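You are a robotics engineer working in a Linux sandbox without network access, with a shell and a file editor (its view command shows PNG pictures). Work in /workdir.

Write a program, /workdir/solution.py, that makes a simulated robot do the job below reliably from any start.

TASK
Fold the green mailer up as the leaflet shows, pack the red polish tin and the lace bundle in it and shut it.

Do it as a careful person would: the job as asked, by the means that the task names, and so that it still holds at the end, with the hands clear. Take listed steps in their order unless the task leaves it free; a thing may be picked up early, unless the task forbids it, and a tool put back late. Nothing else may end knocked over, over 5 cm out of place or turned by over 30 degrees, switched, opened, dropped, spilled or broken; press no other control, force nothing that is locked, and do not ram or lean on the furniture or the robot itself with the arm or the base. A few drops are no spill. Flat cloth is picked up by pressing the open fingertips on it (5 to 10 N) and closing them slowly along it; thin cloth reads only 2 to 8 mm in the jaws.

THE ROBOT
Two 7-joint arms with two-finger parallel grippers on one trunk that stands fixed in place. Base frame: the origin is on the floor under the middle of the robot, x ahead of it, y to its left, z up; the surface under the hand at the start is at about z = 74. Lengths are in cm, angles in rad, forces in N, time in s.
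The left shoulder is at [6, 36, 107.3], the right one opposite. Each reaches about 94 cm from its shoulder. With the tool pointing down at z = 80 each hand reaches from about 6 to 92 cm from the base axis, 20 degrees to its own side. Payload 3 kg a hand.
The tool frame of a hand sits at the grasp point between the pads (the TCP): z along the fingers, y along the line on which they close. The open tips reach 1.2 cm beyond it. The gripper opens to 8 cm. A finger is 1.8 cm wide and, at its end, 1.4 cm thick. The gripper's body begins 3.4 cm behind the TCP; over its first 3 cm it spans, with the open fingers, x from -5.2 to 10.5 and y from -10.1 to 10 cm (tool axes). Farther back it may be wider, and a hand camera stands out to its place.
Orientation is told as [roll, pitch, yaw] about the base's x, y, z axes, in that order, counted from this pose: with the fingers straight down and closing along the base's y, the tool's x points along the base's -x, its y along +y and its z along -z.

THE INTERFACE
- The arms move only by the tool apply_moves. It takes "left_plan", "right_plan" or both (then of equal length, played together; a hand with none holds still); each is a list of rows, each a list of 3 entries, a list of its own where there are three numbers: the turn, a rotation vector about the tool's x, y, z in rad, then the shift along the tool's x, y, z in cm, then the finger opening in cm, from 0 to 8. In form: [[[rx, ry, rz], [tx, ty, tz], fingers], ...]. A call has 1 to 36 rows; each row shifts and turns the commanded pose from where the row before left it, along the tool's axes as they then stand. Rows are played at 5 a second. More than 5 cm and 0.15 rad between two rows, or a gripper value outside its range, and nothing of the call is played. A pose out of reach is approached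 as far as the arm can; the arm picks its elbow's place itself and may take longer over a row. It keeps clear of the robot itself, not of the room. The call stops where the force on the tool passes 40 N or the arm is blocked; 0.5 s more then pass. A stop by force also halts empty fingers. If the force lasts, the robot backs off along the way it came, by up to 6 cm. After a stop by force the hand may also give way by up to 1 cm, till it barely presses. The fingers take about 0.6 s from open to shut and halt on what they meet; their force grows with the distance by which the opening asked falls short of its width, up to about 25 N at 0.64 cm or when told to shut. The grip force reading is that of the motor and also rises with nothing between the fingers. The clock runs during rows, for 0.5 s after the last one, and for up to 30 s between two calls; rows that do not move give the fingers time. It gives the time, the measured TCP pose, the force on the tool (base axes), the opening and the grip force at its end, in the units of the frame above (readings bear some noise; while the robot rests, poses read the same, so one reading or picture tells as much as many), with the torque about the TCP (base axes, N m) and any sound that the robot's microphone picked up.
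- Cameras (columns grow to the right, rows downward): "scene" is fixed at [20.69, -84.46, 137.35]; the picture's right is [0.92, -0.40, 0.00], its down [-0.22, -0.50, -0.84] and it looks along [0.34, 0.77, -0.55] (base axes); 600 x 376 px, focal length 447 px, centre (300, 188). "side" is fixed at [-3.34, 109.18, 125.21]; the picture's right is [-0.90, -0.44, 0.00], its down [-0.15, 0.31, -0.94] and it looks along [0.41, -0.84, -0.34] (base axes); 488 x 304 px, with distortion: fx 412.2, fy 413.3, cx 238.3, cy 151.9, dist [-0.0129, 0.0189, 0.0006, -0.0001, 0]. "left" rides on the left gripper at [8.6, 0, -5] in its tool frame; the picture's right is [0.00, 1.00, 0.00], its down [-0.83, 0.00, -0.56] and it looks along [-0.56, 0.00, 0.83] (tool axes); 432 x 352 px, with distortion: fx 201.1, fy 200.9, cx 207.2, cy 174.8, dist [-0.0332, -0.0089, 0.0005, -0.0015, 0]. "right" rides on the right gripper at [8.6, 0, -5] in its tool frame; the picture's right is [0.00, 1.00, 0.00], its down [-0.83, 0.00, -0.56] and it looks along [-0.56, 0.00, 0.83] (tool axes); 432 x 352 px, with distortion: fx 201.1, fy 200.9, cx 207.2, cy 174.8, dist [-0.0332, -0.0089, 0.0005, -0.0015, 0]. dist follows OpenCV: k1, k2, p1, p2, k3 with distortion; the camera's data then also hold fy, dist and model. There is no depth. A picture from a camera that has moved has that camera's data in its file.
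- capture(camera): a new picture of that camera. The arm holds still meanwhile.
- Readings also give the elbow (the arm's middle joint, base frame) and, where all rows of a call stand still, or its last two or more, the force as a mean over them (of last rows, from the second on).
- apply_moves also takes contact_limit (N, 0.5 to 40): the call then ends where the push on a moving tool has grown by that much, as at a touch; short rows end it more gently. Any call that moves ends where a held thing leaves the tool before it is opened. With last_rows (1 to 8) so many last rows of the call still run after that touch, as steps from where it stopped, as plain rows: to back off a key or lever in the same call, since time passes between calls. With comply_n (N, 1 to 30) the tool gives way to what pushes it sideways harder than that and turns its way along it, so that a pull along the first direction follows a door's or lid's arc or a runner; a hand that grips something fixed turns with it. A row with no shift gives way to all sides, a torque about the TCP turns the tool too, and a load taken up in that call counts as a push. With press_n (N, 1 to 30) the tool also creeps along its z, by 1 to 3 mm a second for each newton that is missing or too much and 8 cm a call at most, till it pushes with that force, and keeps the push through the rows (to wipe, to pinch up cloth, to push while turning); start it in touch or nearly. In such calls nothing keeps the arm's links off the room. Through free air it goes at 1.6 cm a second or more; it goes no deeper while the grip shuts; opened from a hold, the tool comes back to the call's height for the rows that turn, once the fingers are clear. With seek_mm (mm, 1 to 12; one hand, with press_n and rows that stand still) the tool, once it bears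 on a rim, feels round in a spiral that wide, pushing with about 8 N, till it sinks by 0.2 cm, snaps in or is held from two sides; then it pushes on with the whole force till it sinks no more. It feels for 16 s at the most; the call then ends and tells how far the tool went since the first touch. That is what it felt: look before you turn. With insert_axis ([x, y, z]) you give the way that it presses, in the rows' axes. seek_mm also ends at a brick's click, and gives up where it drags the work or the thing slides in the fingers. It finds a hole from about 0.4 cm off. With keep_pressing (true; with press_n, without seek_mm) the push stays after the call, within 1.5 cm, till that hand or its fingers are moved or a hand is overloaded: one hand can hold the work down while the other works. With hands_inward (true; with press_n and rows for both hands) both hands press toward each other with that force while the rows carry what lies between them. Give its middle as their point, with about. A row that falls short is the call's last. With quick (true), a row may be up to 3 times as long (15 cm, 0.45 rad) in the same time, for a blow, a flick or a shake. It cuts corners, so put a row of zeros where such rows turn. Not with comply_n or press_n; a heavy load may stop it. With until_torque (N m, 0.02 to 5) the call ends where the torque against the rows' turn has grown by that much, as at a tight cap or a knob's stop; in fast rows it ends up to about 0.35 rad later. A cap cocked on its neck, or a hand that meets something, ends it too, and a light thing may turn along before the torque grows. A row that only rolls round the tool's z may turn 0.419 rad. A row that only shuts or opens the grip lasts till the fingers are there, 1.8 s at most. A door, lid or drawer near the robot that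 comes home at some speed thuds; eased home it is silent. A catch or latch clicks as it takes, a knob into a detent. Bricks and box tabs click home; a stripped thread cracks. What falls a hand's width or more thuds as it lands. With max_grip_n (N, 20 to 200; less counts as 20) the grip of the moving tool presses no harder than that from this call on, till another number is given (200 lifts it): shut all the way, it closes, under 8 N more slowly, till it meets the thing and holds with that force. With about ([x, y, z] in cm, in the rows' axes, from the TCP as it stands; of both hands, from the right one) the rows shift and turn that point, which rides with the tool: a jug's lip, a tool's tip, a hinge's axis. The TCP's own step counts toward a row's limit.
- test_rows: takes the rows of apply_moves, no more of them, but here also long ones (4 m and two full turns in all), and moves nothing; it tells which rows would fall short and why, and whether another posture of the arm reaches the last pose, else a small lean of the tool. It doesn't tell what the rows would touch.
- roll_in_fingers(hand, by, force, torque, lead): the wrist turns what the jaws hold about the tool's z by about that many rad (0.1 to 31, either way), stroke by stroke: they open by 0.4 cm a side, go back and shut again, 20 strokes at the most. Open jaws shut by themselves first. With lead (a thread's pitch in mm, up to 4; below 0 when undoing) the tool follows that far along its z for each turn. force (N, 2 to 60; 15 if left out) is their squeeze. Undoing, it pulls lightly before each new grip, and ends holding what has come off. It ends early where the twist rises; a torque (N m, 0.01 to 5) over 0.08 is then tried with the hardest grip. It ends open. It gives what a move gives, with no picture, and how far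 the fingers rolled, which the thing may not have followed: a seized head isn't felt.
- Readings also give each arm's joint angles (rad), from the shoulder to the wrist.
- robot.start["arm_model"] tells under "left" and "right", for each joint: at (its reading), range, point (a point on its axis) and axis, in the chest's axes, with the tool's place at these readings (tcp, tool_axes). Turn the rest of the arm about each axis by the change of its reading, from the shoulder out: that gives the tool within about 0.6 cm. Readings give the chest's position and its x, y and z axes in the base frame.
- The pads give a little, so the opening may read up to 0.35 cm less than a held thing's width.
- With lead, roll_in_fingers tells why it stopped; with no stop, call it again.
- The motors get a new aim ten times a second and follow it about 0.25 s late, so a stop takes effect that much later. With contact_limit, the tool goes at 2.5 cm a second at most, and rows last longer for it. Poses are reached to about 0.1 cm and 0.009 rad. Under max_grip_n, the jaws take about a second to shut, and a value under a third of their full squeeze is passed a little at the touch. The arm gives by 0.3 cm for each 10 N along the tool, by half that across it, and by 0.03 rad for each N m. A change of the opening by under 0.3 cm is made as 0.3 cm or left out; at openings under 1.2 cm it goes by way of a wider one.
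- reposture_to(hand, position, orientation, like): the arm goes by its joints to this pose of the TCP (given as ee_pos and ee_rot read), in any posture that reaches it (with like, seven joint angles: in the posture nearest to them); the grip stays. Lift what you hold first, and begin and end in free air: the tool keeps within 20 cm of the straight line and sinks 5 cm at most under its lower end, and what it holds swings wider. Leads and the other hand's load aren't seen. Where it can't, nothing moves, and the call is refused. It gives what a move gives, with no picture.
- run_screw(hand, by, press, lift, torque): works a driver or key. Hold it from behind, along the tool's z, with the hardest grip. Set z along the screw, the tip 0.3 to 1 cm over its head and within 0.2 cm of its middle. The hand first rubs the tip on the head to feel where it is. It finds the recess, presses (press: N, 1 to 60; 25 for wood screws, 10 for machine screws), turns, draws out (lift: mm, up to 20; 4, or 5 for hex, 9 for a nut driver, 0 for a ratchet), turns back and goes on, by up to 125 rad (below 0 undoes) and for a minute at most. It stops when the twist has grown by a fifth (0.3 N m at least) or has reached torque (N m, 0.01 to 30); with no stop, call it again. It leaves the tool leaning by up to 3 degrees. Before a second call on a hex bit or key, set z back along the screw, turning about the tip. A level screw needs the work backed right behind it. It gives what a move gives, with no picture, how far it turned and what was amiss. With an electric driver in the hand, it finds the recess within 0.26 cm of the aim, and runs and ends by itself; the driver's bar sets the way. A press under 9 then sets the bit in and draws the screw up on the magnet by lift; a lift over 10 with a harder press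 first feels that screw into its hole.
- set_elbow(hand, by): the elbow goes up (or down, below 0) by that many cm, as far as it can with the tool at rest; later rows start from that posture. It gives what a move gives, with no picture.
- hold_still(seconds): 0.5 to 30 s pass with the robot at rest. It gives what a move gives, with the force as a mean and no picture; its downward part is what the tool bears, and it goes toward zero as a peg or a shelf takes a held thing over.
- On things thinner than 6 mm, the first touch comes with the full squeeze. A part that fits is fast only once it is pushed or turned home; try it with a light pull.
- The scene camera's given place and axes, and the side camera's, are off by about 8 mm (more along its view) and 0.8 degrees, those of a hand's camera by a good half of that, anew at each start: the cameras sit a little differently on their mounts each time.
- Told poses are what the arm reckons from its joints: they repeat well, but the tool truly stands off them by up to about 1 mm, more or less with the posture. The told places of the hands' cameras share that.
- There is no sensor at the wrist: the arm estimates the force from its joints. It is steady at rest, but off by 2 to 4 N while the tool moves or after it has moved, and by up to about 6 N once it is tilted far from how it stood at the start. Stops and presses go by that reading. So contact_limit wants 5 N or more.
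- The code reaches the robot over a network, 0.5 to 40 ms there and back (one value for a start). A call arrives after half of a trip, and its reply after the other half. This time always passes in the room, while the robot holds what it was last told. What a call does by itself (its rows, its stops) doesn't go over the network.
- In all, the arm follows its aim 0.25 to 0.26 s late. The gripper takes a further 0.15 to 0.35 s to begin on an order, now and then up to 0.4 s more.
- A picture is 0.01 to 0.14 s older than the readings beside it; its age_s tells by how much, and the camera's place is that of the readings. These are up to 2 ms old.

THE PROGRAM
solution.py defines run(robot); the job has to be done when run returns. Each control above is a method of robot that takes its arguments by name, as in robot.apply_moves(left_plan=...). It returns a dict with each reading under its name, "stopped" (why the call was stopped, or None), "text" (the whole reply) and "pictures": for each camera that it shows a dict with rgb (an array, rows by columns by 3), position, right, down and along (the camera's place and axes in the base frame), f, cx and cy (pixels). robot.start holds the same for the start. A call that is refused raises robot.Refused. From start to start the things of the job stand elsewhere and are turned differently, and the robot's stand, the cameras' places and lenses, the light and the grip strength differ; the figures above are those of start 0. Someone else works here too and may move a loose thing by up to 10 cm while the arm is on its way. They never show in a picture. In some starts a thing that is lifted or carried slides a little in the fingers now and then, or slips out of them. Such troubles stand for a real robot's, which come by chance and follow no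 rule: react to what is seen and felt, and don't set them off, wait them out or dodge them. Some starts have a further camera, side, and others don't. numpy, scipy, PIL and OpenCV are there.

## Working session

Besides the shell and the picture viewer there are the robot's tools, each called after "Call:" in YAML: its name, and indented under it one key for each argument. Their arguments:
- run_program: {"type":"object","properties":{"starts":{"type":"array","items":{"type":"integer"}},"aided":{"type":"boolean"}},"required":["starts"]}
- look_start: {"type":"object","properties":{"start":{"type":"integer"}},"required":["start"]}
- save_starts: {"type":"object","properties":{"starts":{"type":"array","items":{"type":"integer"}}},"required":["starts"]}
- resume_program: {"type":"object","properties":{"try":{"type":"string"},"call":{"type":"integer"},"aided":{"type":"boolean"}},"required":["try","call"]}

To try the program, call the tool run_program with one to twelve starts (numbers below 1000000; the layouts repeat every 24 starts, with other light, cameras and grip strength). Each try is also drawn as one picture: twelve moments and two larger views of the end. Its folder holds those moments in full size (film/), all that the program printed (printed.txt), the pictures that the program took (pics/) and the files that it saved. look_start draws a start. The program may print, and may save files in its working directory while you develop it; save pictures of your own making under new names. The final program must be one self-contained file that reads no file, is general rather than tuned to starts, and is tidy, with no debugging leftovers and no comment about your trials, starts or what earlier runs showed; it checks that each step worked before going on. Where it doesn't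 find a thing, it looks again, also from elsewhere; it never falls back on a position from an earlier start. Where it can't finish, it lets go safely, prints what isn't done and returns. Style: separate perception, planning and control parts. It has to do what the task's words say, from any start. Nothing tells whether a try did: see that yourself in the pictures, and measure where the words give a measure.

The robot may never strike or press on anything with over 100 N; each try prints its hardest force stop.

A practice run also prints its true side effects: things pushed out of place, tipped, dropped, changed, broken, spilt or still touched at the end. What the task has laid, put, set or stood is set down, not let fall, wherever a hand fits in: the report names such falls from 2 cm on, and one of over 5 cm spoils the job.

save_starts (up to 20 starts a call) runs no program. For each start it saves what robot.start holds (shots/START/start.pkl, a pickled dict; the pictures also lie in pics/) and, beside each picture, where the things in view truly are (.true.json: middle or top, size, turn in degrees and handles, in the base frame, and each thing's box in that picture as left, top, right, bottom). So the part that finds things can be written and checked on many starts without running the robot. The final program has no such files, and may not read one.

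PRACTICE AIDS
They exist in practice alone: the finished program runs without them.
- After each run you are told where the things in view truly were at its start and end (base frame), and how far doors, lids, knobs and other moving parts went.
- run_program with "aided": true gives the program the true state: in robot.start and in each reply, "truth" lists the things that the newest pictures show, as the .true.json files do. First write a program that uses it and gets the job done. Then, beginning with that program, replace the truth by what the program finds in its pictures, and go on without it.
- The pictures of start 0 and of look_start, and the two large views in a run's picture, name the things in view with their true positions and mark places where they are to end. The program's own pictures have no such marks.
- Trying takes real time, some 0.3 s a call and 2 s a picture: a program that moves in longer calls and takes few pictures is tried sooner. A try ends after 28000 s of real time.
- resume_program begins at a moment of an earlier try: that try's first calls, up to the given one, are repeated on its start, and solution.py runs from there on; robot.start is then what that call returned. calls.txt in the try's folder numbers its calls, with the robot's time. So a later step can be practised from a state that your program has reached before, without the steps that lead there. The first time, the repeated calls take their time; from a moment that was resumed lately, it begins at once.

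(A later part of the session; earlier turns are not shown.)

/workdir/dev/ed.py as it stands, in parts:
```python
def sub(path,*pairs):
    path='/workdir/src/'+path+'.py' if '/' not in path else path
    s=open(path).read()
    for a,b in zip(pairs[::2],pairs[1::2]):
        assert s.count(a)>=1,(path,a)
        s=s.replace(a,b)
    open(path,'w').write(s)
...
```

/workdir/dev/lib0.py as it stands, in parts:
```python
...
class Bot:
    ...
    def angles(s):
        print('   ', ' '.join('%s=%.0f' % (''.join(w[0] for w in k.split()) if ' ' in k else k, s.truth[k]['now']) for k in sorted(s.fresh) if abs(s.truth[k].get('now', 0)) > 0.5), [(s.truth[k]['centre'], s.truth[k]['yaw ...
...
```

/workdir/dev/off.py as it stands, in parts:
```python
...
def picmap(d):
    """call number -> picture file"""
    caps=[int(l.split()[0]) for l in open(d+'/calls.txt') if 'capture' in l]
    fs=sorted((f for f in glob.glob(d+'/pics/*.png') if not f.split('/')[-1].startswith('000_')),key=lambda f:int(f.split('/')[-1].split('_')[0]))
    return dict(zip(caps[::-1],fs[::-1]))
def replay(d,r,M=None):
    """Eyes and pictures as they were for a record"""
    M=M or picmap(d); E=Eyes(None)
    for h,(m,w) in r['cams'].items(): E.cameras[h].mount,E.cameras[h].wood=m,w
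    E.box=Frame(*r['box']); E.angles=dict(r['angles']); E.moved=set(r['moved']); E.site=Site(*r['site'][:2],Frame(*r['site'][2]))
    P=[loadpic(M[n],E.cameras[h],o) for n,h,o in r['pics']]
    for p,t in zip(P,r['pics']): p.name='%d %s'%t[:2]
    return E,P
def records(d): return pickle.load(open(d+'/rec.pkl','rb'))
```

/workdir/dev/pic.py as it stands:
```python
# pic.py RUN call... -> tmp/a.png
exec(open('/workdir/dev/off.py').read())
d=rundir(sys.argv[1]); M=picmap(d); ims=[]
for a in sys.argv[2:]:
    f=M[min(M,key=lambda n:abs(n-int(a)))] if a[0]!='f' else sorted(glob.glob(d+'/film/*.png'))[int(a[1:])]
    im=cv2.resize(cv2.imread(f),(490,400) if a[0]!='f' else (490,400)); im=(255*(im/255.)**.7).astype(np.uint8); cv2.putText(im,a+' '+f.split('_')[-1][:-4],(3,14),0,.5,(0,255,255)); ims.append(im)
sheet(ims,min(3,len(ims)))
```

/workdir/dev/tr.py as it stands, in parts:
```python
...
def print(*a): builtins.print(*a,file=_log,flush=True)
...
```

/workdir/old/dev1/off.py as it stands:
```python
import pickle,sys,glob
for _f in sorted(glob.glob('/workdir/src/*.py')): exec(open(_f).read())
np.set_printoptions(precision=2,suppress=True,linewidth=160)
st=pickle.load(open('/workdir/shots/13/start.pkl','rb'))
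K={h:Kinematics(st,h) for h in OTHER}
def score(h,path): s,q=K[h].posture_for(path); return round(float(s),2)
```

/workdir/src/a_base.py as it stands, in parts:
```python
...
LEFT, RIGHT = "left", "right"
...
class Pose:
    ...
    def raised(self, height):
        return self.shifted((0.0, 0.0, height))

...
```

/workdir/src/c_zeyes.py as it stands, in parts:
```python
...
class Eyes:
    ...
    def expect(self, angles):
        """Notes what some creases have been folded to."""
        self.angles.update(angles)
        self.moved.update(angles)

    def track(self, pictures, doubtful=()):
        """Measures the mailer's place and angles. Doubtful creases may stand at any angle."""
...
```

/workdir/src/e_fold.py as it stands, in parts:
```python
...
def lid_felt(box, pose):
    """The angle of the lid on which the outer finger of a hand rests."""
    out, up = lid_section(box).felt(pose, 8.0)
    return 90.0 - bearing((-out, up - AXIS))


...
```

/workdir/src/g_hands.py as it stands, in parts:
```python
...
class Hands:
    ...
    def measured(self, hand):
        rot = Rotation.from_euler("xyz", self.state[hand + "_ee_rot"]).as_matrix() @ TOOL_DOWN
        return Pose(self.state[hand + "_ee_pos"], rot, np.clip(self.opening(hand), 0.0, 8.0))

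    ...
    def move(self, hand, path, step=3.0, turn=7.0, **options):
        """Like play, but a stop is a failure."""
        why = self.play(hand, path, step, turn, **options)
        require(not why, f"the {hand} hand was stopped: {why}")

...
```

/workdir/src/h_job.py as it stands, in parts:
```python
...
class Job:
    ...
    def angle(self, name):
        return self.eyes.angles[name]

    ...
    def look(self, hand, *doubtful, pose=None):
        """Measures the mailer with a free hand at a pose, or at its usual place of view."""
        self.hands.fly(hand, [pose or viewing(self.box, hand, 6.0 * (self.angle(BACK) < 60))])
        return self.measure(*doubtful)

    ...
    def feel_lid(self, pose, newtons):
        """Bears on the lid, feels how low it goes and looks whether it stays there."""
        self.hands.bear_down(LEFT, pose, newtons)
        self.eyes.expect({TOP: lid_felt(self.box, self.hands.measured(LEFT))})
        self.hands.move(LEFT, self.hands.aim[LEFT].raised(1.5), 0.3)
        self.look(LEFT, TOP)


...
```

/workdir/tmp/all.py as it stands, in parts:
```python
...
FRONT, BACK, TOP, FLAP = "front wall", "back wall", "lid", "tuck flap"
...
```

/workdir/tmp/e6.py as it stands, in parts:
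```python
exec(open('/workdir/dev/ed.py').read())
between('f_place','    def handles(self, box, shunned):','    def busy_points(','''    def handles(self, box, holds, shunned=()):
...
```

```bash
cd /workdir && for d in runs/099* runs/102*; do echo "$(basename $d) $(grep ' see ' $d/log.txt | tail -1 | cut -c1-90) || $(grep 'bear_down.*feel_lid' $d/detail.txt | tail -1 | cut -c1-80)"; done; cat dev/tr.py | sed -n 1,200p
```

```text
099_start110   634 see 0.00,-0.19,0.0 w0.00  | lid=91 tf=88 | (49.3,14.0,-7)  || 629 bear_down:1407/feel_lid L*(-2.9,-0.0,7.6)F[ 1  1 21]/7.99  box-0.4,0.1,-0  
099_start111   794 see 0.00,-0.12,-0.2 w0.03  | lid=91 tf=88 | (52.9,7.3,9)  || 789 bear_down:1407/feel_lid L*(-2.9,0.0,7.7)F[ 1  6 19]/7.99  box-0.3,-0.1,0  
099_start112   691 see -0.16,0.02,0.0 w0.00  | lid=91 tf=88 | (52.4,29.2,-3)  || 686 bear_down:1407/feel_lid L*(-2.9,-0.0,7.6)F[-1 -1 17]/7.95  box-0.5,-0.0,-0  
099_start113   723 see 0.04,0.04,0.1 w0.00  | lid=92 tf=88 | (43.5,2.0,-3)  || 718 bear_down:1407/feel_lid L*(-2.9,0.0,7.6)F[-1 -1 19]/7.97  box-0.7,-0.0,-0  
099_start114   582 see 0.07,-0.11,-0.0 w0.00  | lid=92 tf=88 | (52.6,11.0,8)  || 577 bear_down:1407/feel_lid L*(-2.9,0.0,7.6)F[ 0  0 18]/7.95  box-0.4,0.2,0  
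099_start115   643 see -0.11,-0.09,0.2 w0.00  | lid=92 tf=88 | (52.9,11.1,2)  || 638 bear_down:1407/feel_lid L*(-2.9,-0.0,7.6)F[ 0  1 17]/7.99  box-0.2,0.1,-0  
099_start116   647 see 0.14,-0.09,0.2 w0.00  | lid=92 tf=88 | (52.9,7.5,8)  || 642 bear_down:1407/feel_lid L*(-2.9,0.1,7.6)F[-3  0 20]/7.91  box-0.3,-0.0,0  
099_start117   618 see -0.17,-0.05,-0.3 w0.00  | lid=91 tf=88 | (52.6,29.1,-2)  || 613 bear_down:1407/feel_lid L*(-2.9,-0.0,7.6)F[ 0 -2 18]/7.96  box-0.3,0.0,0  
099_start118   656 see 0.08,-0.10,-0.1 w0.00 tf-7 |  | (48.3,3.0,-7)  || 651 bear_down:1407/feel_lid L*(-7.9,-0.0,8.8)F[ 2  2 32]/7.99  box-0.1,0.1,0  
099_start119   606 see -0.07,0.08,-0.2 w0.00  | lid=91 tf=88 bw=91 | (52.7,17.3,-3)  || 601 bear_down:1407/feel_lid L*(-2.9,0.0,7.6)F[-2  2 18]/7.96  box-0.3,-0.1,0  
099_start120   613 see -0.13,-0.07,-0.3 w0.00  | lid=91 tf=88 | (49.3,22.8,-7)  || 608 bear_down:1407/feel_lid L*(-2.9,0.0,7.6)F[ 0  6 22]/7.94  box-0.5,0.0,-0  
099_start121   605 see -0.03,-0.02,0.4 w0.00  | lid=91 tf=88 | (46.2,-3.8,-13)  || 600 bear_down:1407/feel_lid L*(-2.9,0.0,7.6)F[ 3  4 17]/8.00  box-0.7,-0.2,0  
102_start122   581 see 0.03,-0.13,-0.1 w0.00  | lid=91 tf=88 bw=91 | (52.3,23.0,-8)  || 576 bear_down:1407/feel_lid L*(-2.9,0.0,7.7)F[ 2  1 18]/7.98  box-0.6,-0.0,-0  
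102_start123   563 see -0.03,0.01,-0.0 w0.00  | lid=92 tf=88 bw=91 | (46.8,-3.7,-13)  || 558 bear_down:1407/feel_lid L*(-2.9,0.0,7.7)F[-1  3 17]/7.92  box-0.3,0.1,-0  
102_start124   574 see 0.04,-0.10,0.3 w0.00  | lid=91 tf=88 | (55.5,7.4,3)  || 569 bear_down:1407/feel_lid L*(-2.9,0.0,7.6)F[ 0  3 17]/8.00  box-0.4,-0.0,0  
102_start125   788 see 0.09,-0.16,-0.4 w0.00 lid-5 |  | (46.4,5.4,-2)  || 783 bear_down:1407/feel_lid L*(-7.9,-0.1,7.4)F[ 5 -6 20]/8.01  box-0.0,0.1,0  
102_start126   626 see -0.14,-0.02,0.4 w0.00  | lid=91 tf=88 | (49.5,11.1,-3)  || 621 bear_down:1407/feel_lid L*(-2.9,-0.0,7.6)F[ 1  0 20]/7.93  box-0.4,-0.1,-0  
102_start127   594 see 0.05,-0.03,-0.3 w0.00  | lid=92 tf=88 | (49.4,11.3,-2)  || 589 bear_down:1407/feel_lid L*(-2.9,-0.0,7.7)F[-3 -1 17]/7.96  box-0.6,0.2,-0  
102_start128   608 see 0.08,-0.05,0.4 w0.00  | lid=92 tf=88 bw=91 rwt=86 | (52.3,29.1,-3)  || 603 bear_down:1407/feel_lid L*(-2.9,-0.0,7.6)F[-4 -3 18]/7.96  box-0.5,0.2,-0  
102_start129   606 see -0.19,-0.04,-0.3 w0.01  | lid=92 tf=88 | (46.3,4.9,-3)  || 601 bear_down:1407/feel_lid L*(-2.9,0.1,7.6)F[-4  7 19]/7.96 lid=92 tf=88 box-0.
102_start130   623 see 0.06,-0.04,0.0 w0.00  | lid=92 tf=88 bw=91 rwt=87 | (52.7,19.8,2)  || 618 bear_down:1407/feel_lid L*(-2.9,0.0,7.6)F[-2 -2 20]/7.95  box-0.3,0.1,-0  
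102_start131   632 see 0.05,0.05,0.3 w0.00  | lid=91 tf=88 bw=91 | (49.5,8.0,-3)  || 627 bear_down:1407/feel_lid L*(-2.9,-0.0,7.6)F[ 2  0 16]/8.00  box-0.6,-0.3,-0  
102_start132   629 see -0.09,0.03,-0.1 w0.00  | lid=91 tf=88 | (52.8,17.0,-2)  || 624 bear_down:1407/feel_lid L*(-2.9,0.1,7.6)F[-2  2 18]/7.97 lid=91 box-0.4,0.0,
102_start133   584 see -0.24,-0.12,-0.4 w0.00  | lid=92 tf=88 | (46.4,5.4,-2)  || 579 bear_down:1407/feel_lid L*(-2.9,0.0,7.5)F[-5  0 17]/7.95  box-0.5,0.2,-1  


# ---- dev only
import builtins, traceback, pickle, base64, time
np.set_printoptions(precision=2, suppress=True, linewidth=170)
_log=open('log.txt','w')
def print(*a): builtins.print(*a,file=_log,flush=True)
def _ab(k): return ''.join(w[0] for w in k.split()) if ' ' in k else k
_PIV={'front wall':(-5.65,0),'back wall':(5.65,0),'left outer wall':(0,9.83),'right outer wall':(0,-9.83)}
USE_TRUTH=False; STATE=None; STOP=None; TRIES=None; QUIET=False
class Proxy:
    def __init__(s,robot,n=0): s.r=robot; s.n=n; s.start=robot.start; s.Refused=robot.Refused; s.T={}; s.fresh={}; s.rec=[]; s.take(robot.start); s.peak=0
    def take(s,rep):
        s.fresh={t['name'].replace('green mailer ',''):t for t in rep.get('truth') or []}; s.T.update(s.fresh); s.t=rep.get('time_s') or getattr(s,'__dict__').get('t',0)
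    def __getattr__(s,name):
        f=getattr(s.r,name)
        def g(**k):
            s.n+=1; rep=f(**k); s.take(rep)
            if name=='capture': return rep
            detail(rep,k)
            if rep.get('stopped'): print('   !',s.n,rep['stopped'][:110])
            for key in rep:
                if 'out of reach' in key: print('   !',s.n,key[:60])
            if 'heard' in rep['text']: print('   ~',s.n,re.search('heard[^\n]*',rep['text']).group(0)[:60])
            s.peak=max(s.peak,*[np.linalg.norm(rep[h+'_ft_force']) for h in OTHER])
            return rep
        return g
    def box(s,T):
        m=T.get('green mailer')
        if not m: return None
        M=Frame(*m['centre'][:2],wrap(m['yaw']+90)); A=[(0,0)]+[p for k,p in _PIV.items() if k in T]; B=[m['centre'][:2]]+[T[k]['pivot'][:2] for k in _PIV if k in T]
        if len(A)>2 and m['tilt']<2:
            A=np.array(A);B=np.array(B); x=A-A.mean(0); c=B-B.mean(0)
            th=np.degrees(np.arctan2((x[:,0]*c[:,1]-x[:,1]*c[:,0]).sum(),(x*c).sum())); th=M.heading+np.clip(wrap(th-M.heading),-.5,.5)
            M=Frame(*(B.mean(0)-yaw(th)[:2,:2]@A.mean(0)),th)
        return M
def _angles(T): return {k:t['now'] for k,t in T.items() if 'now' in t and k in PANELS}
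def _fs(f): return '(%.1f,%.1f,%.0f)'%(*f.origin[:2],f.heading) if f else '?'
P=None; JOB=None; _last={}; _det=open('detail.txt','w'); _dl={}
def detail(rep,k):
    import sys
    f=sys._getframe(2); names=[]
    while f:
        if f.f_code.co_name not in('play','move','act','achieve','run','<lambda>','g'): names.append('%s:%d'%(f.f_code.co_name,f.f_lineno) if not names else f.f_code.co_name)
        if len(names)>1: break
        f=f.f_back
    a=_angles(P.fresh); ch=' '.join('%s=%.0f'%(_ab(n),v) for n,v in a.items() if abs(v-_dl.get(n,0))>1.2); _dl.update({n:v for n,v in a.items() if abs(v-_dl.get(n,0))>1.2})
    B=JOB.box or Frame(0,0,0); m=P.fresh.get('green mailer'); M=P.box(P.fresh); out=[]
    for h in OTHER:
        if rep[h+'_ee_pos'][2]<100:
            p=np.array(rep[h+'_ee_pos']); out.append('%s%s(%.1f,%.1f,%.1f)F%s/%.2f'%(h[0].upper(),'*'*(h+'_plan' in k),*B.local(p),(B.rot.T@(rep[h+'_ft_force']-JOB.hands.rest_force[h])).round().astype(int),rep[h+'_opening']))
    builtins.print(P.n,'/'.join(names),*out,ch,'box%.1f,%.1f,%.0f'%(*B.local(M.origin)[:2],wrap(M.heading-B.heading)) if M else '',('tilt%d'%m['tilt']) if m and m['tilt']>1 else '',rep.get('stopped') or '',file=_det,flush=True)
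def note(tag='',all=False):
    """true angles that changed since the last note"""
    a=_angles(P.fresh); H=JOB.hands; m=P.fresh.get('green mailer')
    ch=' '.join('%s=%.0f'%(_ab(k),v) for k,v in a.items() if abs(v-(0 if all else _last.get(k,0)))>2.5); _last.update({k:v for k,v in a.items() if abs(v-_last.get(k,0))>2.5})
    print(' ',P.n,tag,'|',ch,'|',_fs(P.box(P.fresh)),('tilt%d'%m['tilt']) if m and m['tilt']>1 else '',*['%s%s/%.2f'%(h[0].upper(),(JOB.box.rot.T@H.force(h)).round().astype(int),H.opening(h)) for h in OTHER if H.aim[h].p[2]<100 and JOB.box])
_Eyes=Eyes
class Eyes(_Eyes):
    def shoot(s,hand,o):
        p=super().shoot(hand,o); p.tag=(P.n,hand,JOB.hands.opening(hand)); p.truth=P.fresh; return p
    def snap(s): return dict(box=s.box and (*s.box.origin[:2],s.box.heading),angles=dict(s.angles),moved=set(s.moved),cams={h:(c.mount,c.wood) for h,c in s.cameras.items()},site=s.site and (s.site.low,s.site.high,(*s.site.leaflet.origin[:2],s.site.leaflet.heading)))
    def record(s,kind,pictures,**k):
        T={}
        for p in pictures: T.update(p.truth)
        P.rec.append(dict(kind=kind,pics=[p.tag for p in pictures],T=T,**s.snap(),**k)); pickle.dump(P.rec,open('rec.pkl','wb')); return T
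    def calibrate(s,pictures):
        T=s.record('cal',pictures); ok=super().calibrate(pictures); M=P.box(T)
        if M: print('  cal',ok,len(pictures),M.local(s.box.origin)[:2],'%.1f'%wrap(s.box.heading-M.heading))
        return ok
    def track(s,pictures,doubtful=()):
        T=s.record('track',pictures,doubtful=doubtful); M=P.box(T); a=_angles(T); fail=None
        try: super().track(pictures,doubtful)
        except Failure as e: fail=e
        if M:
            P.fresh=T; e=M.local(s.box.origin)
            note('see %.2f,%.2f,%.1f w%.2f '%(e[0],e[1],wrap(s.box.heading-M.heading),s.wrong)+' '.join('%s%+.0f'%(_ab(k),s.angles[k]-v) for k,v in a.items() if abs(s.angles[k]-v)>(5 if 'top' not in k and 'inner' not in k else 14)))
        else: print(' ',P.n,'see w%.2f'%s.wrong,_fs(s.box),' '.join('%s=%.0f'%(_ab(k),v) for k,v in s.angles.items() if abs(v-_last.get(k,0))>4)); _last.update({k:v for k,v in s.angles.items() if abs(v-_last.get(k,0))>4})
        if USE_TRUTH and M: s.box=M; s.angles.update(a)
        elif fail: raise fail
    def came_along(s,*a):
        r=super().came_along(*a); print('  along',P.n,a[0],r,'%.2f'%s.share); return r
    def contents(s,p):
        r=super().contents(p); print('  contents',r,'%.0f'%s.area); return r
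    def find(s,name,pictures,floor=0.0,remember=True):
        T=s.record('find',pictures,name=name,floor=floor); f=super().find(name,pictures,floor,remember); t=T.get('red polish tin' if name==TIN else name)
        if t:
            F=Frame(*t['centre'][:2],t['yaw'])
            if not f or not remember or f.distance(F,0)>.3: print(' ',P.n,name[:4],_fs(F),'z%.1f'%(t['centre'][2]-74),'err',f and '%s %.0f'%((f.origin-F.origin)[:2],wrap(2*(f.heading-F.heading))/2*(name==LACE)))
        else: print(' ',P.n,name[:4],f and _fs(f))
        return f
_Hands=Hands
class Hands(_Hands):
    def play(s,hand,path,*a,**k):
        a0=s.aim[hand]; why=super().play(hand,path,*a,**k)
        if why and 'reach' in why:
            goal=path[-1] if isinstance(path,list) else path; here=s.aim[hand]; o=s.aim[OTHER[hand]]
            print('     at',here.p,'z',here.rot[:,2],'x',here.rot[:,0],'goal',goal.p,'q',s.joints(hand),'other',o.p,str(s.state[why])[:200])
            try:
                r=P.r.test_rows(**{hand+'_plan':[[rotvec(here.rot.T@goal.rot).tolist(),(here.rot.T@(goal.p-here.p)).tolist(),goal.opening]]}); P.n+=1; print('     T',r['text'][:330].replace('\n',' '))
            except Exception as e: print('     T',repr(e)[:200])
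        return why
_Job=Job
class Halt(BaseException): pass
def _plain(j):
    H=j.hands
    return dict(n=P.n,eyes=j.eyes.snap(),things={k:(*f.origin[:2],f.heading) for k,f in j.eyes.things.items()},places={k:(*f.origin[:2],f.heading) for k,f in j.places.items()},
      attrs={k:v for k,v in vars(j).items() if k not in('hands','eyes','planner','places','trail')},aim={h:(a.p,a.rot,a.opening) for h,a in H.aim.items()},rest=dict(H.rest_force),model=P.start['arm_model'])
class Job(_Job):
    def achieve(s,goal,action,done,*more):
        if STATE and not getattr(P,'going',0):
            if goal!=STATE['goal']: return True
            P.going=1
        if goal==STOP: raise Halt
        def act():
            pickle.dump(dict(_plain(s),goal=goal),open('state_%d.pkl'%P.n,'wb')); print('==',P.n,goal,'t%.0f'%P.t,'peak%.0f'%P.peak); P.peak=0; action()
        ok=super().achieve(goal,act,done,*more)
        if goal=='find the things' and ok: print('  site',s.eyes.site.low,s.eyes.site.high,_fs(s.eyes.site.leaflet),*[_fs(p) for p in s.places.values()])
        return ok
def restore(j,S):
    E=j.eyes; e=S['eyes']; E.box=Frame(*e['box']); E.angles=e['angles']; E.moved=e['moved']; E.site=Site(*e['site'][:2],Frame(*e['site'][2]))
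    for h,(m,w) in e['cams'].items(): E.cameras[h].mount,E.cameras[h].wood=m,w
    E.things={k:Frame(*v) for k,v in S['things'].items()}; j.places={k:Frame(*v) for k,v in S['places'].items()}; vars(j).update(S['attrs'])
    j.hands.aim={h:Pose(*v) for h,v in S['aim'].items()}; j.hands.rest_force=S['rest']; j.planner=Planner(j.hands.arm,E.site)
def run(robot):
    global P,JOB
    P=Proxy(robot,STATE['n'] if STATE else 0)
    if STATE: P.start=dict(P.start,arm_model=STATE['model'])
    JOB=Job(P)
    if TRIES: JOB.TRIES=TRIES
    if STATE: restore(JOB,STATE)
    try: (globals().get('experiment') or (lambda j: j.run()))(JOB)
    except Halt: print('halt',P.n)
    except Exception: print(traceback.format_exc()[-900:])
    print('end',P.n,'t%.0f'%P.t,'peak%.0f'%P.peak)
```

```bash
cd /workdir && cat dev/off.py; cat tmp/retrack.py; sed -n 1,60p src/e_fold.py
```

```text
import pickle,sys,glob,time,json
for _f in sorted(glob.glob('/workdir/src/*.py')): exec(open(_f).read())
np.set_printoptions(precision=2,suppress=True,linewidth=160)
st=pickle.load(open('/workdir/shots/13/start.pkl','rb'))
K={h:Kinematics(st,h) for h in OTHER}
def score(h,path): s,q=K[h].posture_for(path); return round(float(s),2)
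def truth(s):
    T={}
    for f in glob.glob(f'/workdir/shots/{s}/pics/*.true.json'):
        for t in json.load(open(f))['things']: T[t['name']]=t
    return T
def loadpic(path,cam,opening=8.0):
    d=json.load(open(path.replace('.png','.json'))); d['rgb']=cv2.imread(path)[...,::-1].copy()
    for k in ('position','right','down','along'): d[k]=np.array(d[k])
    p=Picture(d,cam,opening); p.bgr=cv2.undistort(cv2.imread(path),p.lens,np.array(d.get('dist',np.zeros(5)))); p.name=path.split('/')[-1][:-4]; return p
def draw(p,plates=None,sight=None,k=2,tint=True):
    im=(255*(p.bgr/255.)**.7).astype(np.uint8)
    if tint: im[~p.free]=im[~p.free]//2+(60,0,0)
    im=cv2.resize(im,None,fx=k,fy=k,interpolation=cv2.INTER_CUBIC)
    if plates is not None:
        ax,pos=p.place()
        for pl in plates:
            f=pl[0] if (pl[0,0]-pl[1,0])@(pl[0,0]-pos)<0 else pl[1]
            if ((f-pos)@ax)[:,2].min()>.5: cv2.polylines(im,[np.round(((p.pixels(f)+.5)*k-.5)*8).astype(np.int32)],True,(0,255,255),1,cv2.LINE_AA,3)
    if sight is not None:
        px=sight.rays@p.lens.T; px=px[:,:2]/px[:,2:]; m=sight.misfit(plates)
        for i,(q,e) in enumerate(zip(px,m)):
            if abs(e)>.3 or i<sight.counts[0]: cv2.circle(im,tuple(np.round((q+.5)*k-.5).astype(int).tolist()),1,(0,0,255) if abs(e)>.3 else (255,255,255),-1)
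    cv2.putText(im,p.name,(3,14),0,.5,(0,255,255)); return im
def sheet(ims,n=3,out='/workdir/tmp/a.png'):
    ims=list(ims); ims+=[ims[0]*0]*(-len(ims)%n); cv2.imwrite(out,np.vstack([np.hstack(ims[i:i+n]) for i in range(0,len(ims),n)]))
def rundir(r): return sorted(glob.glob('/workdir/runs/%s*'%r))[-1]
def picmap(d):
    """call number -> picture file"""
    caps=[int(l.split()[0]) for l in open(d+'/calls.txt') if 'capture' in l]
    fs=sorted((f for f in glob.glob(d+'/pics/*.png') if not f.split('/')[-1].startswith('000_')),key=lambda f:int(f.split('/')[-1].split('_')[0]))
    return dict(zip(caps[::-1],fs[::-1]))
def replay(d,r,M=None):
    """Eyes and pictures as they were for a record"""
    M=M or picmap(d); E=Eyes(None)
    for h,(m,w) in r['cams'].items(): E.cameras[h].mount,E.cameras[h].wood=m,w
    E.box=Frame(*r['box']); E.angles=dict(r['angles']); E.moved=set(r['moved']); E.site=Site(*r['site'][:2],Frame(*r['site'][2]))
    P=[loadpic(M[n],E.cameras[h],o) for n,h,o in r['pics']]
    for p,t in zip(P,r['pics']): p.name='%d %s'%t[:2]
    return E,P
def records(d): return pickle.load(open(d+'/rec.pkl','rb'))
exec(open('/workdir/dev/off.py').read())
from multiprocessing import Pool
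def f(a):
    d,i=a; r=records(d)[i]; m=r['T'].get('green mailer')
    if not m or m['tilt']>2: return None
    E,P=replay(d,r,MAPS[d])
    try: E.track(P,r.get('doubtful',()))
    except Failure: return (9,9,9,d[-8:],r['pics'][0][0],'')
    M=Frame(*m['centre'][:2],wrap(m['yaw']+90)); e=M.local(E.box.origin)
    T={k:t['now'] for k,t in r['T'].items() if 'now' in t and k in PANELS}
    bad=' '.join('%s %.0f/%.0f'%(k,E.angles[k],v) for k,v in T.items() if abs(E.angles[k]-v)>(12 if k in (FRONT,BACK,TOP,FLAP,*OUTER.values()) else 45))
    return (e[0],e[1],wrap(E.box.heading-M.heading),d[-8:],r['pics'][0][0],bad)
D=sorted(glob.glob('/workdir/runs/%s*'%sys.argv[1])); MAPS={d:picmap(d) for d in D}
J=[(d,i) for d in D for i,r in enumerate(records(d)) if r['kind']=='track']
with Pool() as Q: R=[r for r in Q.map(f,J,8) if r]
A=np.array([r[:3] for r in R]); print(len(R),np.percentile(abs(A),(50,90,99),axis=0))
for r in R:
    if max(abs(r[0]),abs(r[1]),abs(r[2])/5)>.42 or r[5]: print('%.2f %.2f %.1f'%r[:3],*r[3:])
# ============================================================================ planning: folds

class Section:
    """A plane across a crease, in which the fingers close. Its points are (out, up).

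    At roll 0 the fingers point against up; roll tips the tool outward, pitch toward its camera.
    """

    def __init__(self, box, origin, out, up, camera):
        self.box, self.origin, self.out, self.up = box, np.array(origin, float), np.array(out), np.array(up)
        self.axis = np.cross(self.up, self.out)
        x = self.axis * np.sign(self.axis @ camera)
        self.rot = np.c_[x, np.cross(x, self.up), -self.up]
        self.outer = np.sign(self.rot[:, 1] @ self.out)

    @classmethod
    def level(cls, box, heading, offset, along, camera):
        """Across a crease on the table that lies at offset toward heading; along goes to the left."""
        return cls(box, yaw(heading) @ (offset, along, 0.0), toward(heading), (0, 0, 1), toward(camera))

    def far(self, point, roll, opening=8.0, reach=TIP, pitch=0.0):
        """The outer pad, at reach along the finger, on the point."""
        rot = spin(self.axis, roll) @ self.rot @ spin((0, 1, 0), -pitch)
        return self.box.pose(self.origin + point[0] * self.out + point[1] * self.up, rot, opening,
                             (0.0, self.outer * opening / 2.0, reach))

    def near(self, point, roll, opening, pitch=0.0):
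        """The end of the inner pad on the point."""
        return self.far(polar(point, opening, -roll), roll, opening, TIP, pitch)

    def span(self, near, far, pitch=0.0):
        """The end of each pad on its point."""
        gap = (far[0] - near[0], near[1] - far[1])
        return self.far(far, bearing(gap), np.hypot(*gap), TIP, pitch)

    def pinch(self, point, deg, opening=0.0, pitch=0.0):
        """The TCP on a point of a panel that stands at this angle."""
        return self.far(point, 90.0 - deg, 0.0, 0.0, pitch).opened(opening)

    def felt(self, pose, opening):
        """The point at which the outer pad of a hand pose ends."""
        offset = self.box.local(pose.p + pose.rot @ (0.0, self.outer * opening / 2.0, TIP)) - self.origin
        return offset @ self.out, offset @ self.up


def arc(radius, deg):
    """A point of a panel that is folded up about a crease on the table."""
    return polar((0.0, AXIS), radius, deg)


def skin(radius, deg, crease=(0.0, 0.0), gap=0.0):
    """A point on the outer face of a panel that is folded inward from upright."""
    return polar(polar(crease, radius, 90.0 + deg), AXIS + gap, deg)


def resting_on(box, point, camera, opening, leaning):
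    """The open finger tips on a flat panel, the tool leaning toward a heading."""
    rot = lean(leaning, 15.0) @ down(camera)
    return box.pose((*point, CARD + 0.88 * sin(15.0)), rot, opening)
```

```bash
cd /workdir && cat > tmp/lidest.py <<'E'
exec(open('/workdir/dev/off.py').read())
from multiprocessing import Pool
def f(d):
    out=[]; M=picmap(d)
    for r in records(d):
        if r['kind']=='track' and r['angles'][TOP]>60:
            E,P=replay(d,r,M)
            try: E.track(P,r.get('doubtful',()))
            except Failure: pass
            out.append('felt %.1f seen %.1f bw %.1f flap %.0f true %s'%(r['angles'][TOP],E.angles[TOP],E.angles[BACK],E.angles[FLAP],r['T'].get('lid',{}).get('now')))
    return d[-12:]+'  '+' | '.join(out)
D=[d for pat in sys.argv[1:] for d in sorted(glob.glob('/workdir/runs/%s*'%pat))]
with Pool() as Q:
    for r in Q.imap(f,D): print(r)
E
python3 tmp/lidest.py 099 102
```

```text
099_start110  felt 92.0 seen 92.6 bw 90.2 flap 90 true 91.2
099_start111  felt 91.2 seen 91.1 bw 91.0 flap 90 true 91.2
099_start112  felt 92.2 seen 93.0 bw 90.0 flap 90 true 91.3
099_start113  felt 91.8 seen 92.5 bw 90.9 flap 90 true 91.5
099_start114  felt 91.9 seen 92.6 bw 91.7 flap 90 true 91.5
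099_start115  felt 91.9 seen 92.4 bw 90.3 flap 90 true 91.5
099_start116  felt 92.3 seen 92.4 bw 91.0 flap 90 true 91.5
099_start117  felt 91.8 seen 93.6 bw 90.1 flap 90 true 91.4
099_start118  felt 84.6 seen 83.6 bw 90.4 flap 89 true 82.2 | felt 84.1 seen 83.2 bw 90.9 flap 89 true 82.3 | felt 84.1 seen 83.2 bw 90.9 flap 90 true 82.3 | felt 84.2 seen 83.2 bw 90.8 flap 90 true 82.3 | felt 84.2 seen 83.2 bw 90.9 flap 90 true 82.3
099_start119  felt 92.1 seen 93.0 bw 90.3 flap 90 true 91.4
099_start120  felt 92.0 seen 92.8 bw 90.2 flap 90 true 91.4multiprocessing.pool.RemoteTraceback: 
"""
Traceback (most recent call last):
  File "/workdir/tmp/lidest.py", line 7, in f
    E,P=replay(d,r,M)
        ~~~~~~^^^^^^^
  File "<string>", line 43, in replay
KeyError: 605
"""

The above exception was the direct cause of the following exception:

Traceback (most recent call last):
  File "/workdir/tmp/lidest.py", line 14, in <module>
    for r in Q.imap(f,D): print(r)
             ~~~~~~^^^^^
KeyError: 605
```

```bash
cd /workdir && python3 tmp/lidest.py 102 && python3 dev/pic.py 102_start125 743 744 765 766 && sed -n 1,137p src/c_zeyes.py
```

```text
102_start122  felt 91.6 seen 92.8 bw 90.4 flap 90 true 91.2
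102_start123  felt 91.6 seen 93.3 bw 90.2 flap 90 true 91.5
102_start124  felt 91.7 seen 92.8 bw 91.2 flap 90 true 91.3
102_start125  felt 92.1 seen 85.8 bw 91.4 flap 90 true 91.2 | felt 92.4 seen 85.9 bw 91.3 flap 89 true 91.4 | felt 92.4 seen 86.1 bw 91.8 flap 88 true 91.2
102_start126  felt 92.1 seen 93.3 bw 90.8 flap 90 true 91.2
102_start127  felt 91.6 seen 92.2 bw 90.1 flap 90 true 91.5
102_start128  felt 92.1 seen 93.1 bw 90.2 flap 90 true 91.5
102_start129  felt 91.9 seen 92.5 bw 89.7 flap 90 true 91.5
102_start130  felt 92.3 seen 92.9 bw 91.0 flap 90 true 91.5
102_start131  felt 91.8 seen 91.7 bw 90.2 flap 90 true 91.3
102_start132  felt 92.4 seen 93.0 bw 90.8 flap 90 true 91.2
102_start133  felt 92.9 seen 90.3 bw 89.8 flap 90 true 91.5

# ================================================================================= perception

def grown(mask, pixels):
    """A mask dilated by some pixels, or eroded if that is below 0."""
    kernel = np.ones((2 * abs(pixels) + 1,) * 2, np.uint8)
    return (cv2.dilate if pixels > 0 else cv2.erode)(mask.astype(np.uint8), kernel) > 0


def blobs(mask, least):
    """The connected parts of a mask that have at least so many pixels, largest first."""
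    _, labels, stats, _ = cv2.connectedComponentsWithStats(mask.astype(np.uint8), connectivity=4)
    sizes = stats[:, cv2.CC_STAT_AREA]
    return [labels == i for i in np.argsort(-sizes) if i and sizes[i] >= least]


class Camera:
    """What is learnt about a hand's camera: how it sits on its mount, and how it renders the table's wood."""

    def __init__(self):
        self.mount, self.wood = np.zeros(6), None


class Picture:
    """A picture without distortion, its colours measured against the wood."""

    def __init__(self, data, camera, opening):
        self.camera, self.told = camera, (np.c_[data["right"], data["down"], data["along"]], data["position"])
        self.lens = np.array([[data["f"], 0, data["cx"]], [0, data.get("fy", data["f"]), data["cy"]], [0, 0, 1]])
        rgb = cv2.undistort(data["rgb"].astype(np.float32), self.lens, np.array(data.get("dist", np.zeros(5))))
        red, green, blue = np.moveaxis(np.log(cv2.GaussianBlur(rgb, (0, 0), 0.6) + 4.0), 2, 0)
        tones = np.stack([red - green, green - blue, green], axis=-1)
        if camera.wood is None:
            camera.wood = np.median(tones[(abs(red - green - 0.25) < 0.2) & (abs(green - blue - 0.45) < 0.2)], axis=0)
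        self.redness, self.yellowness, self.light = np.moveaxis(tones - camera.wood, 2, 0)
        self.free = ~self.fingers(opening) & grown(rgb.sum(axis=2) > 0, -2)
        self.wood = (abs(self.redness) < 0.12) & (abs(self.yellowness) < 0.13) & (self.light > -1.0) & self.free
        self.green = (self.redness < -0.36) & (self.yellowness > -0.24) & self.free
        # above 0 on what is bluer than the wood and redder than the mailer, as the loose things are
        self.foreign = np.minimum(np.maximum(self.redness, 0.0) - self.yellowness - 0.12, self.redness + 0.36)

    def fingers(self, opening):
        """The part of the picture that the hand's own fingers and body may hide."""
        axes, position = self.told
        tool = axes @ CAMERA_AXES.T
        finger = np.array([(x, opening / 2.0 + y, z) for x in (-1.1, 1.1)
                           for y, z in ((-0.15, 1.3), (1.6, 1.3), (-0.15, -1.4), (3.4, -1.6))]
                          + [(x, y, -3.4) for x in (-1.3, 1.3) for y in (3.5, 9.5)])
        body = np.array([(x, y, -3.2) for x in (-2.6, 2.6) for y in (-10.0, 10.0)])
        parts = [finger, finger * (1, -1, 1)]
        parts = [np.vstack(parts)] if opening < 1.5 else parts
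        return np.any([self.covered(position + (part - CAMERA) @ tool.T) for part in parts + [body]], axis=0)

    def place(self):
        """The camera's axes and position."""
        (axes, position), mount = self.told, self.camera.mount
        return axes @ Rotation.from_rotvec(mount[:3]).as_matrix(), position + axes @ mount[3:]

    def rays(self, pixels):
        rays = np.c_[pixels, np.ones(len(pixels))] @ np.linalg.inv(self.lens).T
        return rays / np.linalg.norm(rays, axis=1)[:, None]

    def on_table(self, mask, height=0.0):
        """The points at a height over the table that the pixels of a mask show."""
        axes, position = self.place()
        rays = self.rays(np.argwhere(mask)[:, ::-1]) @ axes.T
        rays = rays[rays[:, 2] < -0.2]
        return position + rays * (TABLE + height - position[2]) / rays[:, 2:]

    def pixels(self, points):
        axes, position = self.place()
        seen = (points - position) @ axes @ self.lens.T
        return np.clip(seen[..., :2] / np.maximum(seen[..., 2:], 0.1), -9e3, 9e3).astype(np.float32)

    def covered(self, points):
        """The mask of the convex hull of some points."""
        hull = cv2.convexHull(self.pixels(points).astype(np.int32))
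        return cv2.fillConvexPoly(np.zeros(self.light.shape, np.uint8), hull, 1) > 0

    def from_above(self, mask, points):
        """A mask, read at points of the table."""
        return cv2.remap(mask.astype(np.uint8), self.pixels(points), None, cv2.INTER_NEAREST) > 0


class Sight:
    """What a picture shows of a thing: rays to its outline, to pixels on it and to pixels beside it.

    The outline runs where level passes zero between the masks on and beside.
    """

    def __init__(self, picture, level, on, beside, spacing):
        self.picture, outline = picture, []
        between = grown(grown(on, -1), 3) & grown(grown(beside, -1), 4)
        for step in ((0, 1), (1, 0)):
            ahead = np.roll(level, (-step[0], -step[1]), (0, 1))
            crossing = between & (level * ahead < 0)
            share = level[crossing] / (level - ahead)[crossing]
            outline.append((np.argwhere(crossing) + share[:, None] * step)[:, ::-1])
        outline = np.vstack(outline)
        parts = [outline[::len(outline) // 500 + 1]] + [
            spacing * np.argwhere(grown(mask, -1)[::spacing, ::spacing])[:, ::-1] for mask in (on, beside)]
        self.rays, self.counts = picture.rays(np.vstack(parts)), [len(part) for part in parts]
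        self.least = np.repeat([-np.inf, 0.0, -np.inf], self.counts)
        self.most = np.repeat([np.inf, np.inf, 0.0], self.counts)

    def misfit(self, plates):
        """By how many cm each ray misses what it should meet.

        A plate is a pair of convex faces, of which the one toward the camera is seen.
        """
        axes, position = self.picture.place()
        plates = (plates - position) @ axes
        upper = np.sum((plates[:, 0, 0] - plates[:, 1, 0]) * plates[:, 0, 0], axis=1) < 0.0
        corners = np.where(upper[:, None, None], plates[:, 0], plates[:, 1])
        ahead = np.roll(corners, 1, axis=1)
        planes = np.cross(corners, ahead)
        planes *= (np.linalg.norm(corners + ahead, axis=2) / 2.0 / np.linalg.norm(planes, axis=2))[..., None]
        planes *= -np.sign(np.einsum("pci,pi->p", planes, corners.mean(axis=1)))[:, None, None]
        outside = (planes @ self.rays.T).max(axis=1).min(axis=0)
        return np.clip(outside, self.least, self.most)


def with_corners(polygon, count=8):
    """The same polygon with so many corners, the added ones along its first edge."""
    polygon = np.asarray(polygon, float)
    return np.vstack([np.linspace(polygon[0], polygon[1], count - len(polygon) + 2), polygon[2:]])


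def mailer_plates(box, angles):
    return box.world([[with_corners(face) for face in faces] for faces in panel_faces(angles).values()])


def stacked(outline, layers):
    """Plates for a thing that is made of level layers (height, scale in x, scale in y) of one outline."""
    return np.array([[[(x * long, y * wide, z) for x, y in outline]] * 2 for z, long, wide in layers])
```

```bash
cd /workdir && python3 - <<'E'
exec(open('dev/ed.py').read())
sub('h_job','''        self.eyes.expect({TOP: lid_felt(self.box, self.hands.measured(LEFT))})
        self.hands.move(LEFT, self.hands.aim[LEFT].raised(1.5), 0.3)
        self.look(LEFT, TOP)
''','''        felt = lid_felt(self.box, self.hands.measured(LEFT))
        self.eyes.expect({TOP: felt})
        self.hands.move(LEFT, self.hands.aim[LEFT].raised(1.5), 0.3)
        self.look(LEFT, TOP)
        if self.angle(TOP) > felt - 9.0:        # only a wide gap shows in the box's outline
            self.eyes.expect({TOP: felt})
''')
E
cat dev/ed.py; tail -18 src/h_job.py; sed -n '/^== 49/,/^== 302/p' runs/102_start125/log.txt | cut -c1-200; sed -n 60,125p src/e_fold.py
```

```text
def sub(path,*pairs):
    path='/workdir/src/'+path+'.py' if '/' not in path else path
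    s=open(path).read()
    for a,b in zip(pairs[::2],pairs[1::2]):
        assert s.count(a)>=1,(path,a)
        s=s.replace(a,b)
    open(path,'w').write(s)
def between(path,a,b,new):
    path='/workdir/src/'+path+'.py' if '/' not in path else path
    s=open(path).read(); i=s.index(a); j=s.index(b,i+1) if b else len(s)
    open(path,'w').write(s[:i]+new+s[j:])
            self.hands.move(LEFT, pose.raised(1.6))
            self.hands.tare(LEFT)
            self.hands.move(LEFT, pose.raised(0.6), 0.3)
            self.feel_lid(pose, 30.0)

    def feel_lid(self, pose, newtons):
        """Bears on the lid, feels how low it goes and looks whether it stays there."""
        self.hands.bear_down(LEFT, pose, newtons)
        felt = lid_felt(self.box, self.hands.measured(LEFT))
        self.eyes.expect({TOP: felt})
        self.hands.move(LEFT, self.hands.aim[LEFT].raised(1.5), 0.3)
        self.look(LEFT, TOP)
        if self.angle(TOP) > felt - 9.0:        # only a wide gap shows in the box's outline
            self.eyes.expect({TOP: felt})


def run(robot):
    Job(robot).run()
== 49 break the back crease t54 peak4
  54 see 0.02,-0.18,0.3 w0.01  |  | (41.1,-2.9,-26) 
  along 74 lace bundle False 0.00
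  along 98 tin False 0.00
  113 see -0.19,-0.05,-0.1 w0.00  |  | (41.1,-2.9,-26)  L[ 0 -1 -1]/7.98 R[-1  1 -1]/5.59
  118 see -0.22,-0.07,-0.3 w0.00  |  | (41.1,-2.8,-26)  L[ 0 -1 -1]/7.98 R[ 1 -2 15]/5.59
  142 see -0.17,-0.06,-0.2 w0.01  | liw=11 lwt=8 low=4 | (51.3,6.3,17) 
  151 see -0.11,-0.17,0.2 w0.00  |  | (51.3,6.3,17)  L[-1 -1  2]/5.59 R[-1  0  2]/8.01
  157 see -0.09,-0.21,0.2 w0.00  |  | (51.3,6.3,17)  L[ 0  4 13]/5.56 R[-1  0  2]/8.01
Trying to break the back crease: the right hand does not hold the right inner wall.
== 174 break the back crease t265 peak20
  179 see -0.04,-0.05,-0.1 w0.01  |  | (51.3,6.3,17) 
  188 see -0.05,-0.19,0.3 w0.00  |  | (51.3,6.3,17)  L[ 2  0 -1]/5.59 R[0 1 0]/8.01
  193 see -0.10,-0.19,-0.0 w0.00  |  | (51.4,6.3,17)  L[ 0  4 12]/5.59 R[-1  1  1]/8.01
Trying to break the back crease: the right hand does not hold the right inner wall.
== 210 break the back crease t326 peak20
  215 see -0.12,-0.05,-0.0 w0.01  |  | (51.4,6.3,17) 
  226 see -0.12,-0.45,0.3 w0.00  |  | (51.4,6.3,17)  L[ 1 -2  0]/5.59 R[ 0 -1  0]/7.98
  232 see -0.10,-0.45,0.3 w0.00  |  | (51.4,6.3,17)  L[-2  3 13]/5.59 R[ 0 -1  0]/7.98
  256 see -0.05,0.01,-0.4 w0.02  |  | (44.8,8.0,31) 
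  267 see -0.15,-0.27,0.2 w0.00  | riw=12 rwt=9 | (44.8,8.0,31)  L[0 2 1]/5.59 R[-1  0  0]/7.96
  272 see -0.20,-0.29,0.5 w0.00  |  | (44.8,8.0,31)  L[ 2  0 15]/5.59 R[-1 -1  0]/7.96
  284 see -0.03,-0.03,-0.1 w0.01  | riw=28 rwt=20 row=5 | (45.0,7.5,32)  R[1 2 1]/0.29
  302 see -0.04,0.06,0.1 w0.00  | riw=36 rwt=14 bw=33 | (44.9,7.5,32)  R[ 0 -1 -2]/0.29
== 302 raise the front wall t481 peak20


class HandleFold:
    """Lifts an inner wall off the table by the friction of a pad on its edge; it then serves as a handle."""

    EDGE, ROLL = SIDE_EDGE - INNER_Y, 2.6

    def __init__(self, box, side, camera=180, holder_camera=-90):
        self.cut = cut = Section.level(box, 90 * side, INNER_Y, 0.0, camera)
        self.holder = resting_on(box, (0.0, -side * (3.0 if holder_camera < 0 else 6.0)),
                                 holder_camera * side, 5.6, -90 * side)
        self.start = self.at(0.9, 1.0)
        self.rise = [self.at(-0.18 - up * up / 22.0, up, 3.0 * up) for up in (0.5, 1.0, 1.5, 2.0, 2.5, 3.0)]
        self.rise.append(cut.far((4.6, 3.8), 20))
        self.hook = [cut.far(point, 25) for point in ((7.5, 6.0), (7.5, 0.75), (5.45, 0.75), *(
            arc(5.45, deg) for deg in (16, 26, 36)))]
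        self.close = [cut.far((3.8, 4.5), 28), cut.far(arc(5.7, 55), 35)
                      ] + [cut.far(arc(4.6, 55), 35, opening, 0.0) for opening in (8, 6.5, 5, 3.5, 2)]
        self.grip = cut.pinch(polar((0.0, 0.75), 4.3, 55), 55)

    def at(self, beyond, up, roll=0.0):
        """The outer pad this far beyond the edge."""
        return self.cut.far((self.EDGE + beyond, up), self.ROLL + roll)


class BackFold:
    """Folds the back wall by the lid, which the left hand takes from behind."""

    LEVER, PRESS = FLAP_EDGE - BASE_X, 5.7      # from the back crease to the flap's end and to where it is pressed

    def __init__(self, box):
        self.box, self.cut = box, Section.level(box, 0, BASE_X, -1.5, 90)
        hook = [self.cut.far(arc(self.LEVER - 0.1, deg), 25, 8.0, -0.3) for deg in range(5, 66, 6)]
        self.start = self.cut.far((self.LEVER + 2.0, 2.1), 25, 8.0, -0.3)
        self.stroke = hook + [self.cut.far(arc(self.LEVER - 1.5, deg), 90 - deg) for deg in (71, 77, 83, 89)]
        self.unhook = self.stroke[:4:-1] + [self.cut.far(arc(self.LEVER + 2.0, 28), 25, 8.0, -0.3)]
        self.holder = resting_on(box, (0.0, -18.6), -90, 7.0, -90)

    def tilt(self, grip):
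        return self.box.tilted(grip, 0, -FRONT_EDGE, 5.5)

    def push(self, radius, deg):
        """The shut fingers on the outside of the back wall and the lid."""
        point = polar(arc(radius, deg), AXIS, deg - 90.0)
        return self.cut.far(point, np.clip(160.0 - deg, 0.0, 28.0), -2.0 * FINGER).opened(0.0)

    def swing(self, begin):
        return [self.push(self.LEVER - 1.3 - min(deg, 90) / 180.0, deg) for deg in (*np.arange(begin, 130, 6), 132)]

    def slide(self):
        return [self.push(radius, 132) for radius in (self.LEVER - 1.8, 17.0, 12.0, 8.0, self.PRESS)]

    def path(self, begin):
        return [self.push(self.LEVER + 2.0, begin)] + self.swing(begin) + self.slide() + [self.push(self.PRESS, 175)]

    def angle_felt(self, pose):
        out, up = self.cut.felt(pose, -2.0 * FINGER)
        return bearing((out, up - AXIS)) % 360.0 + 1.7


class FrontFold:
    """Takes the front wall while the blank is tilted about the back crease, and folds it up."""

    TILT = 36

    def __init__(self, box):
```

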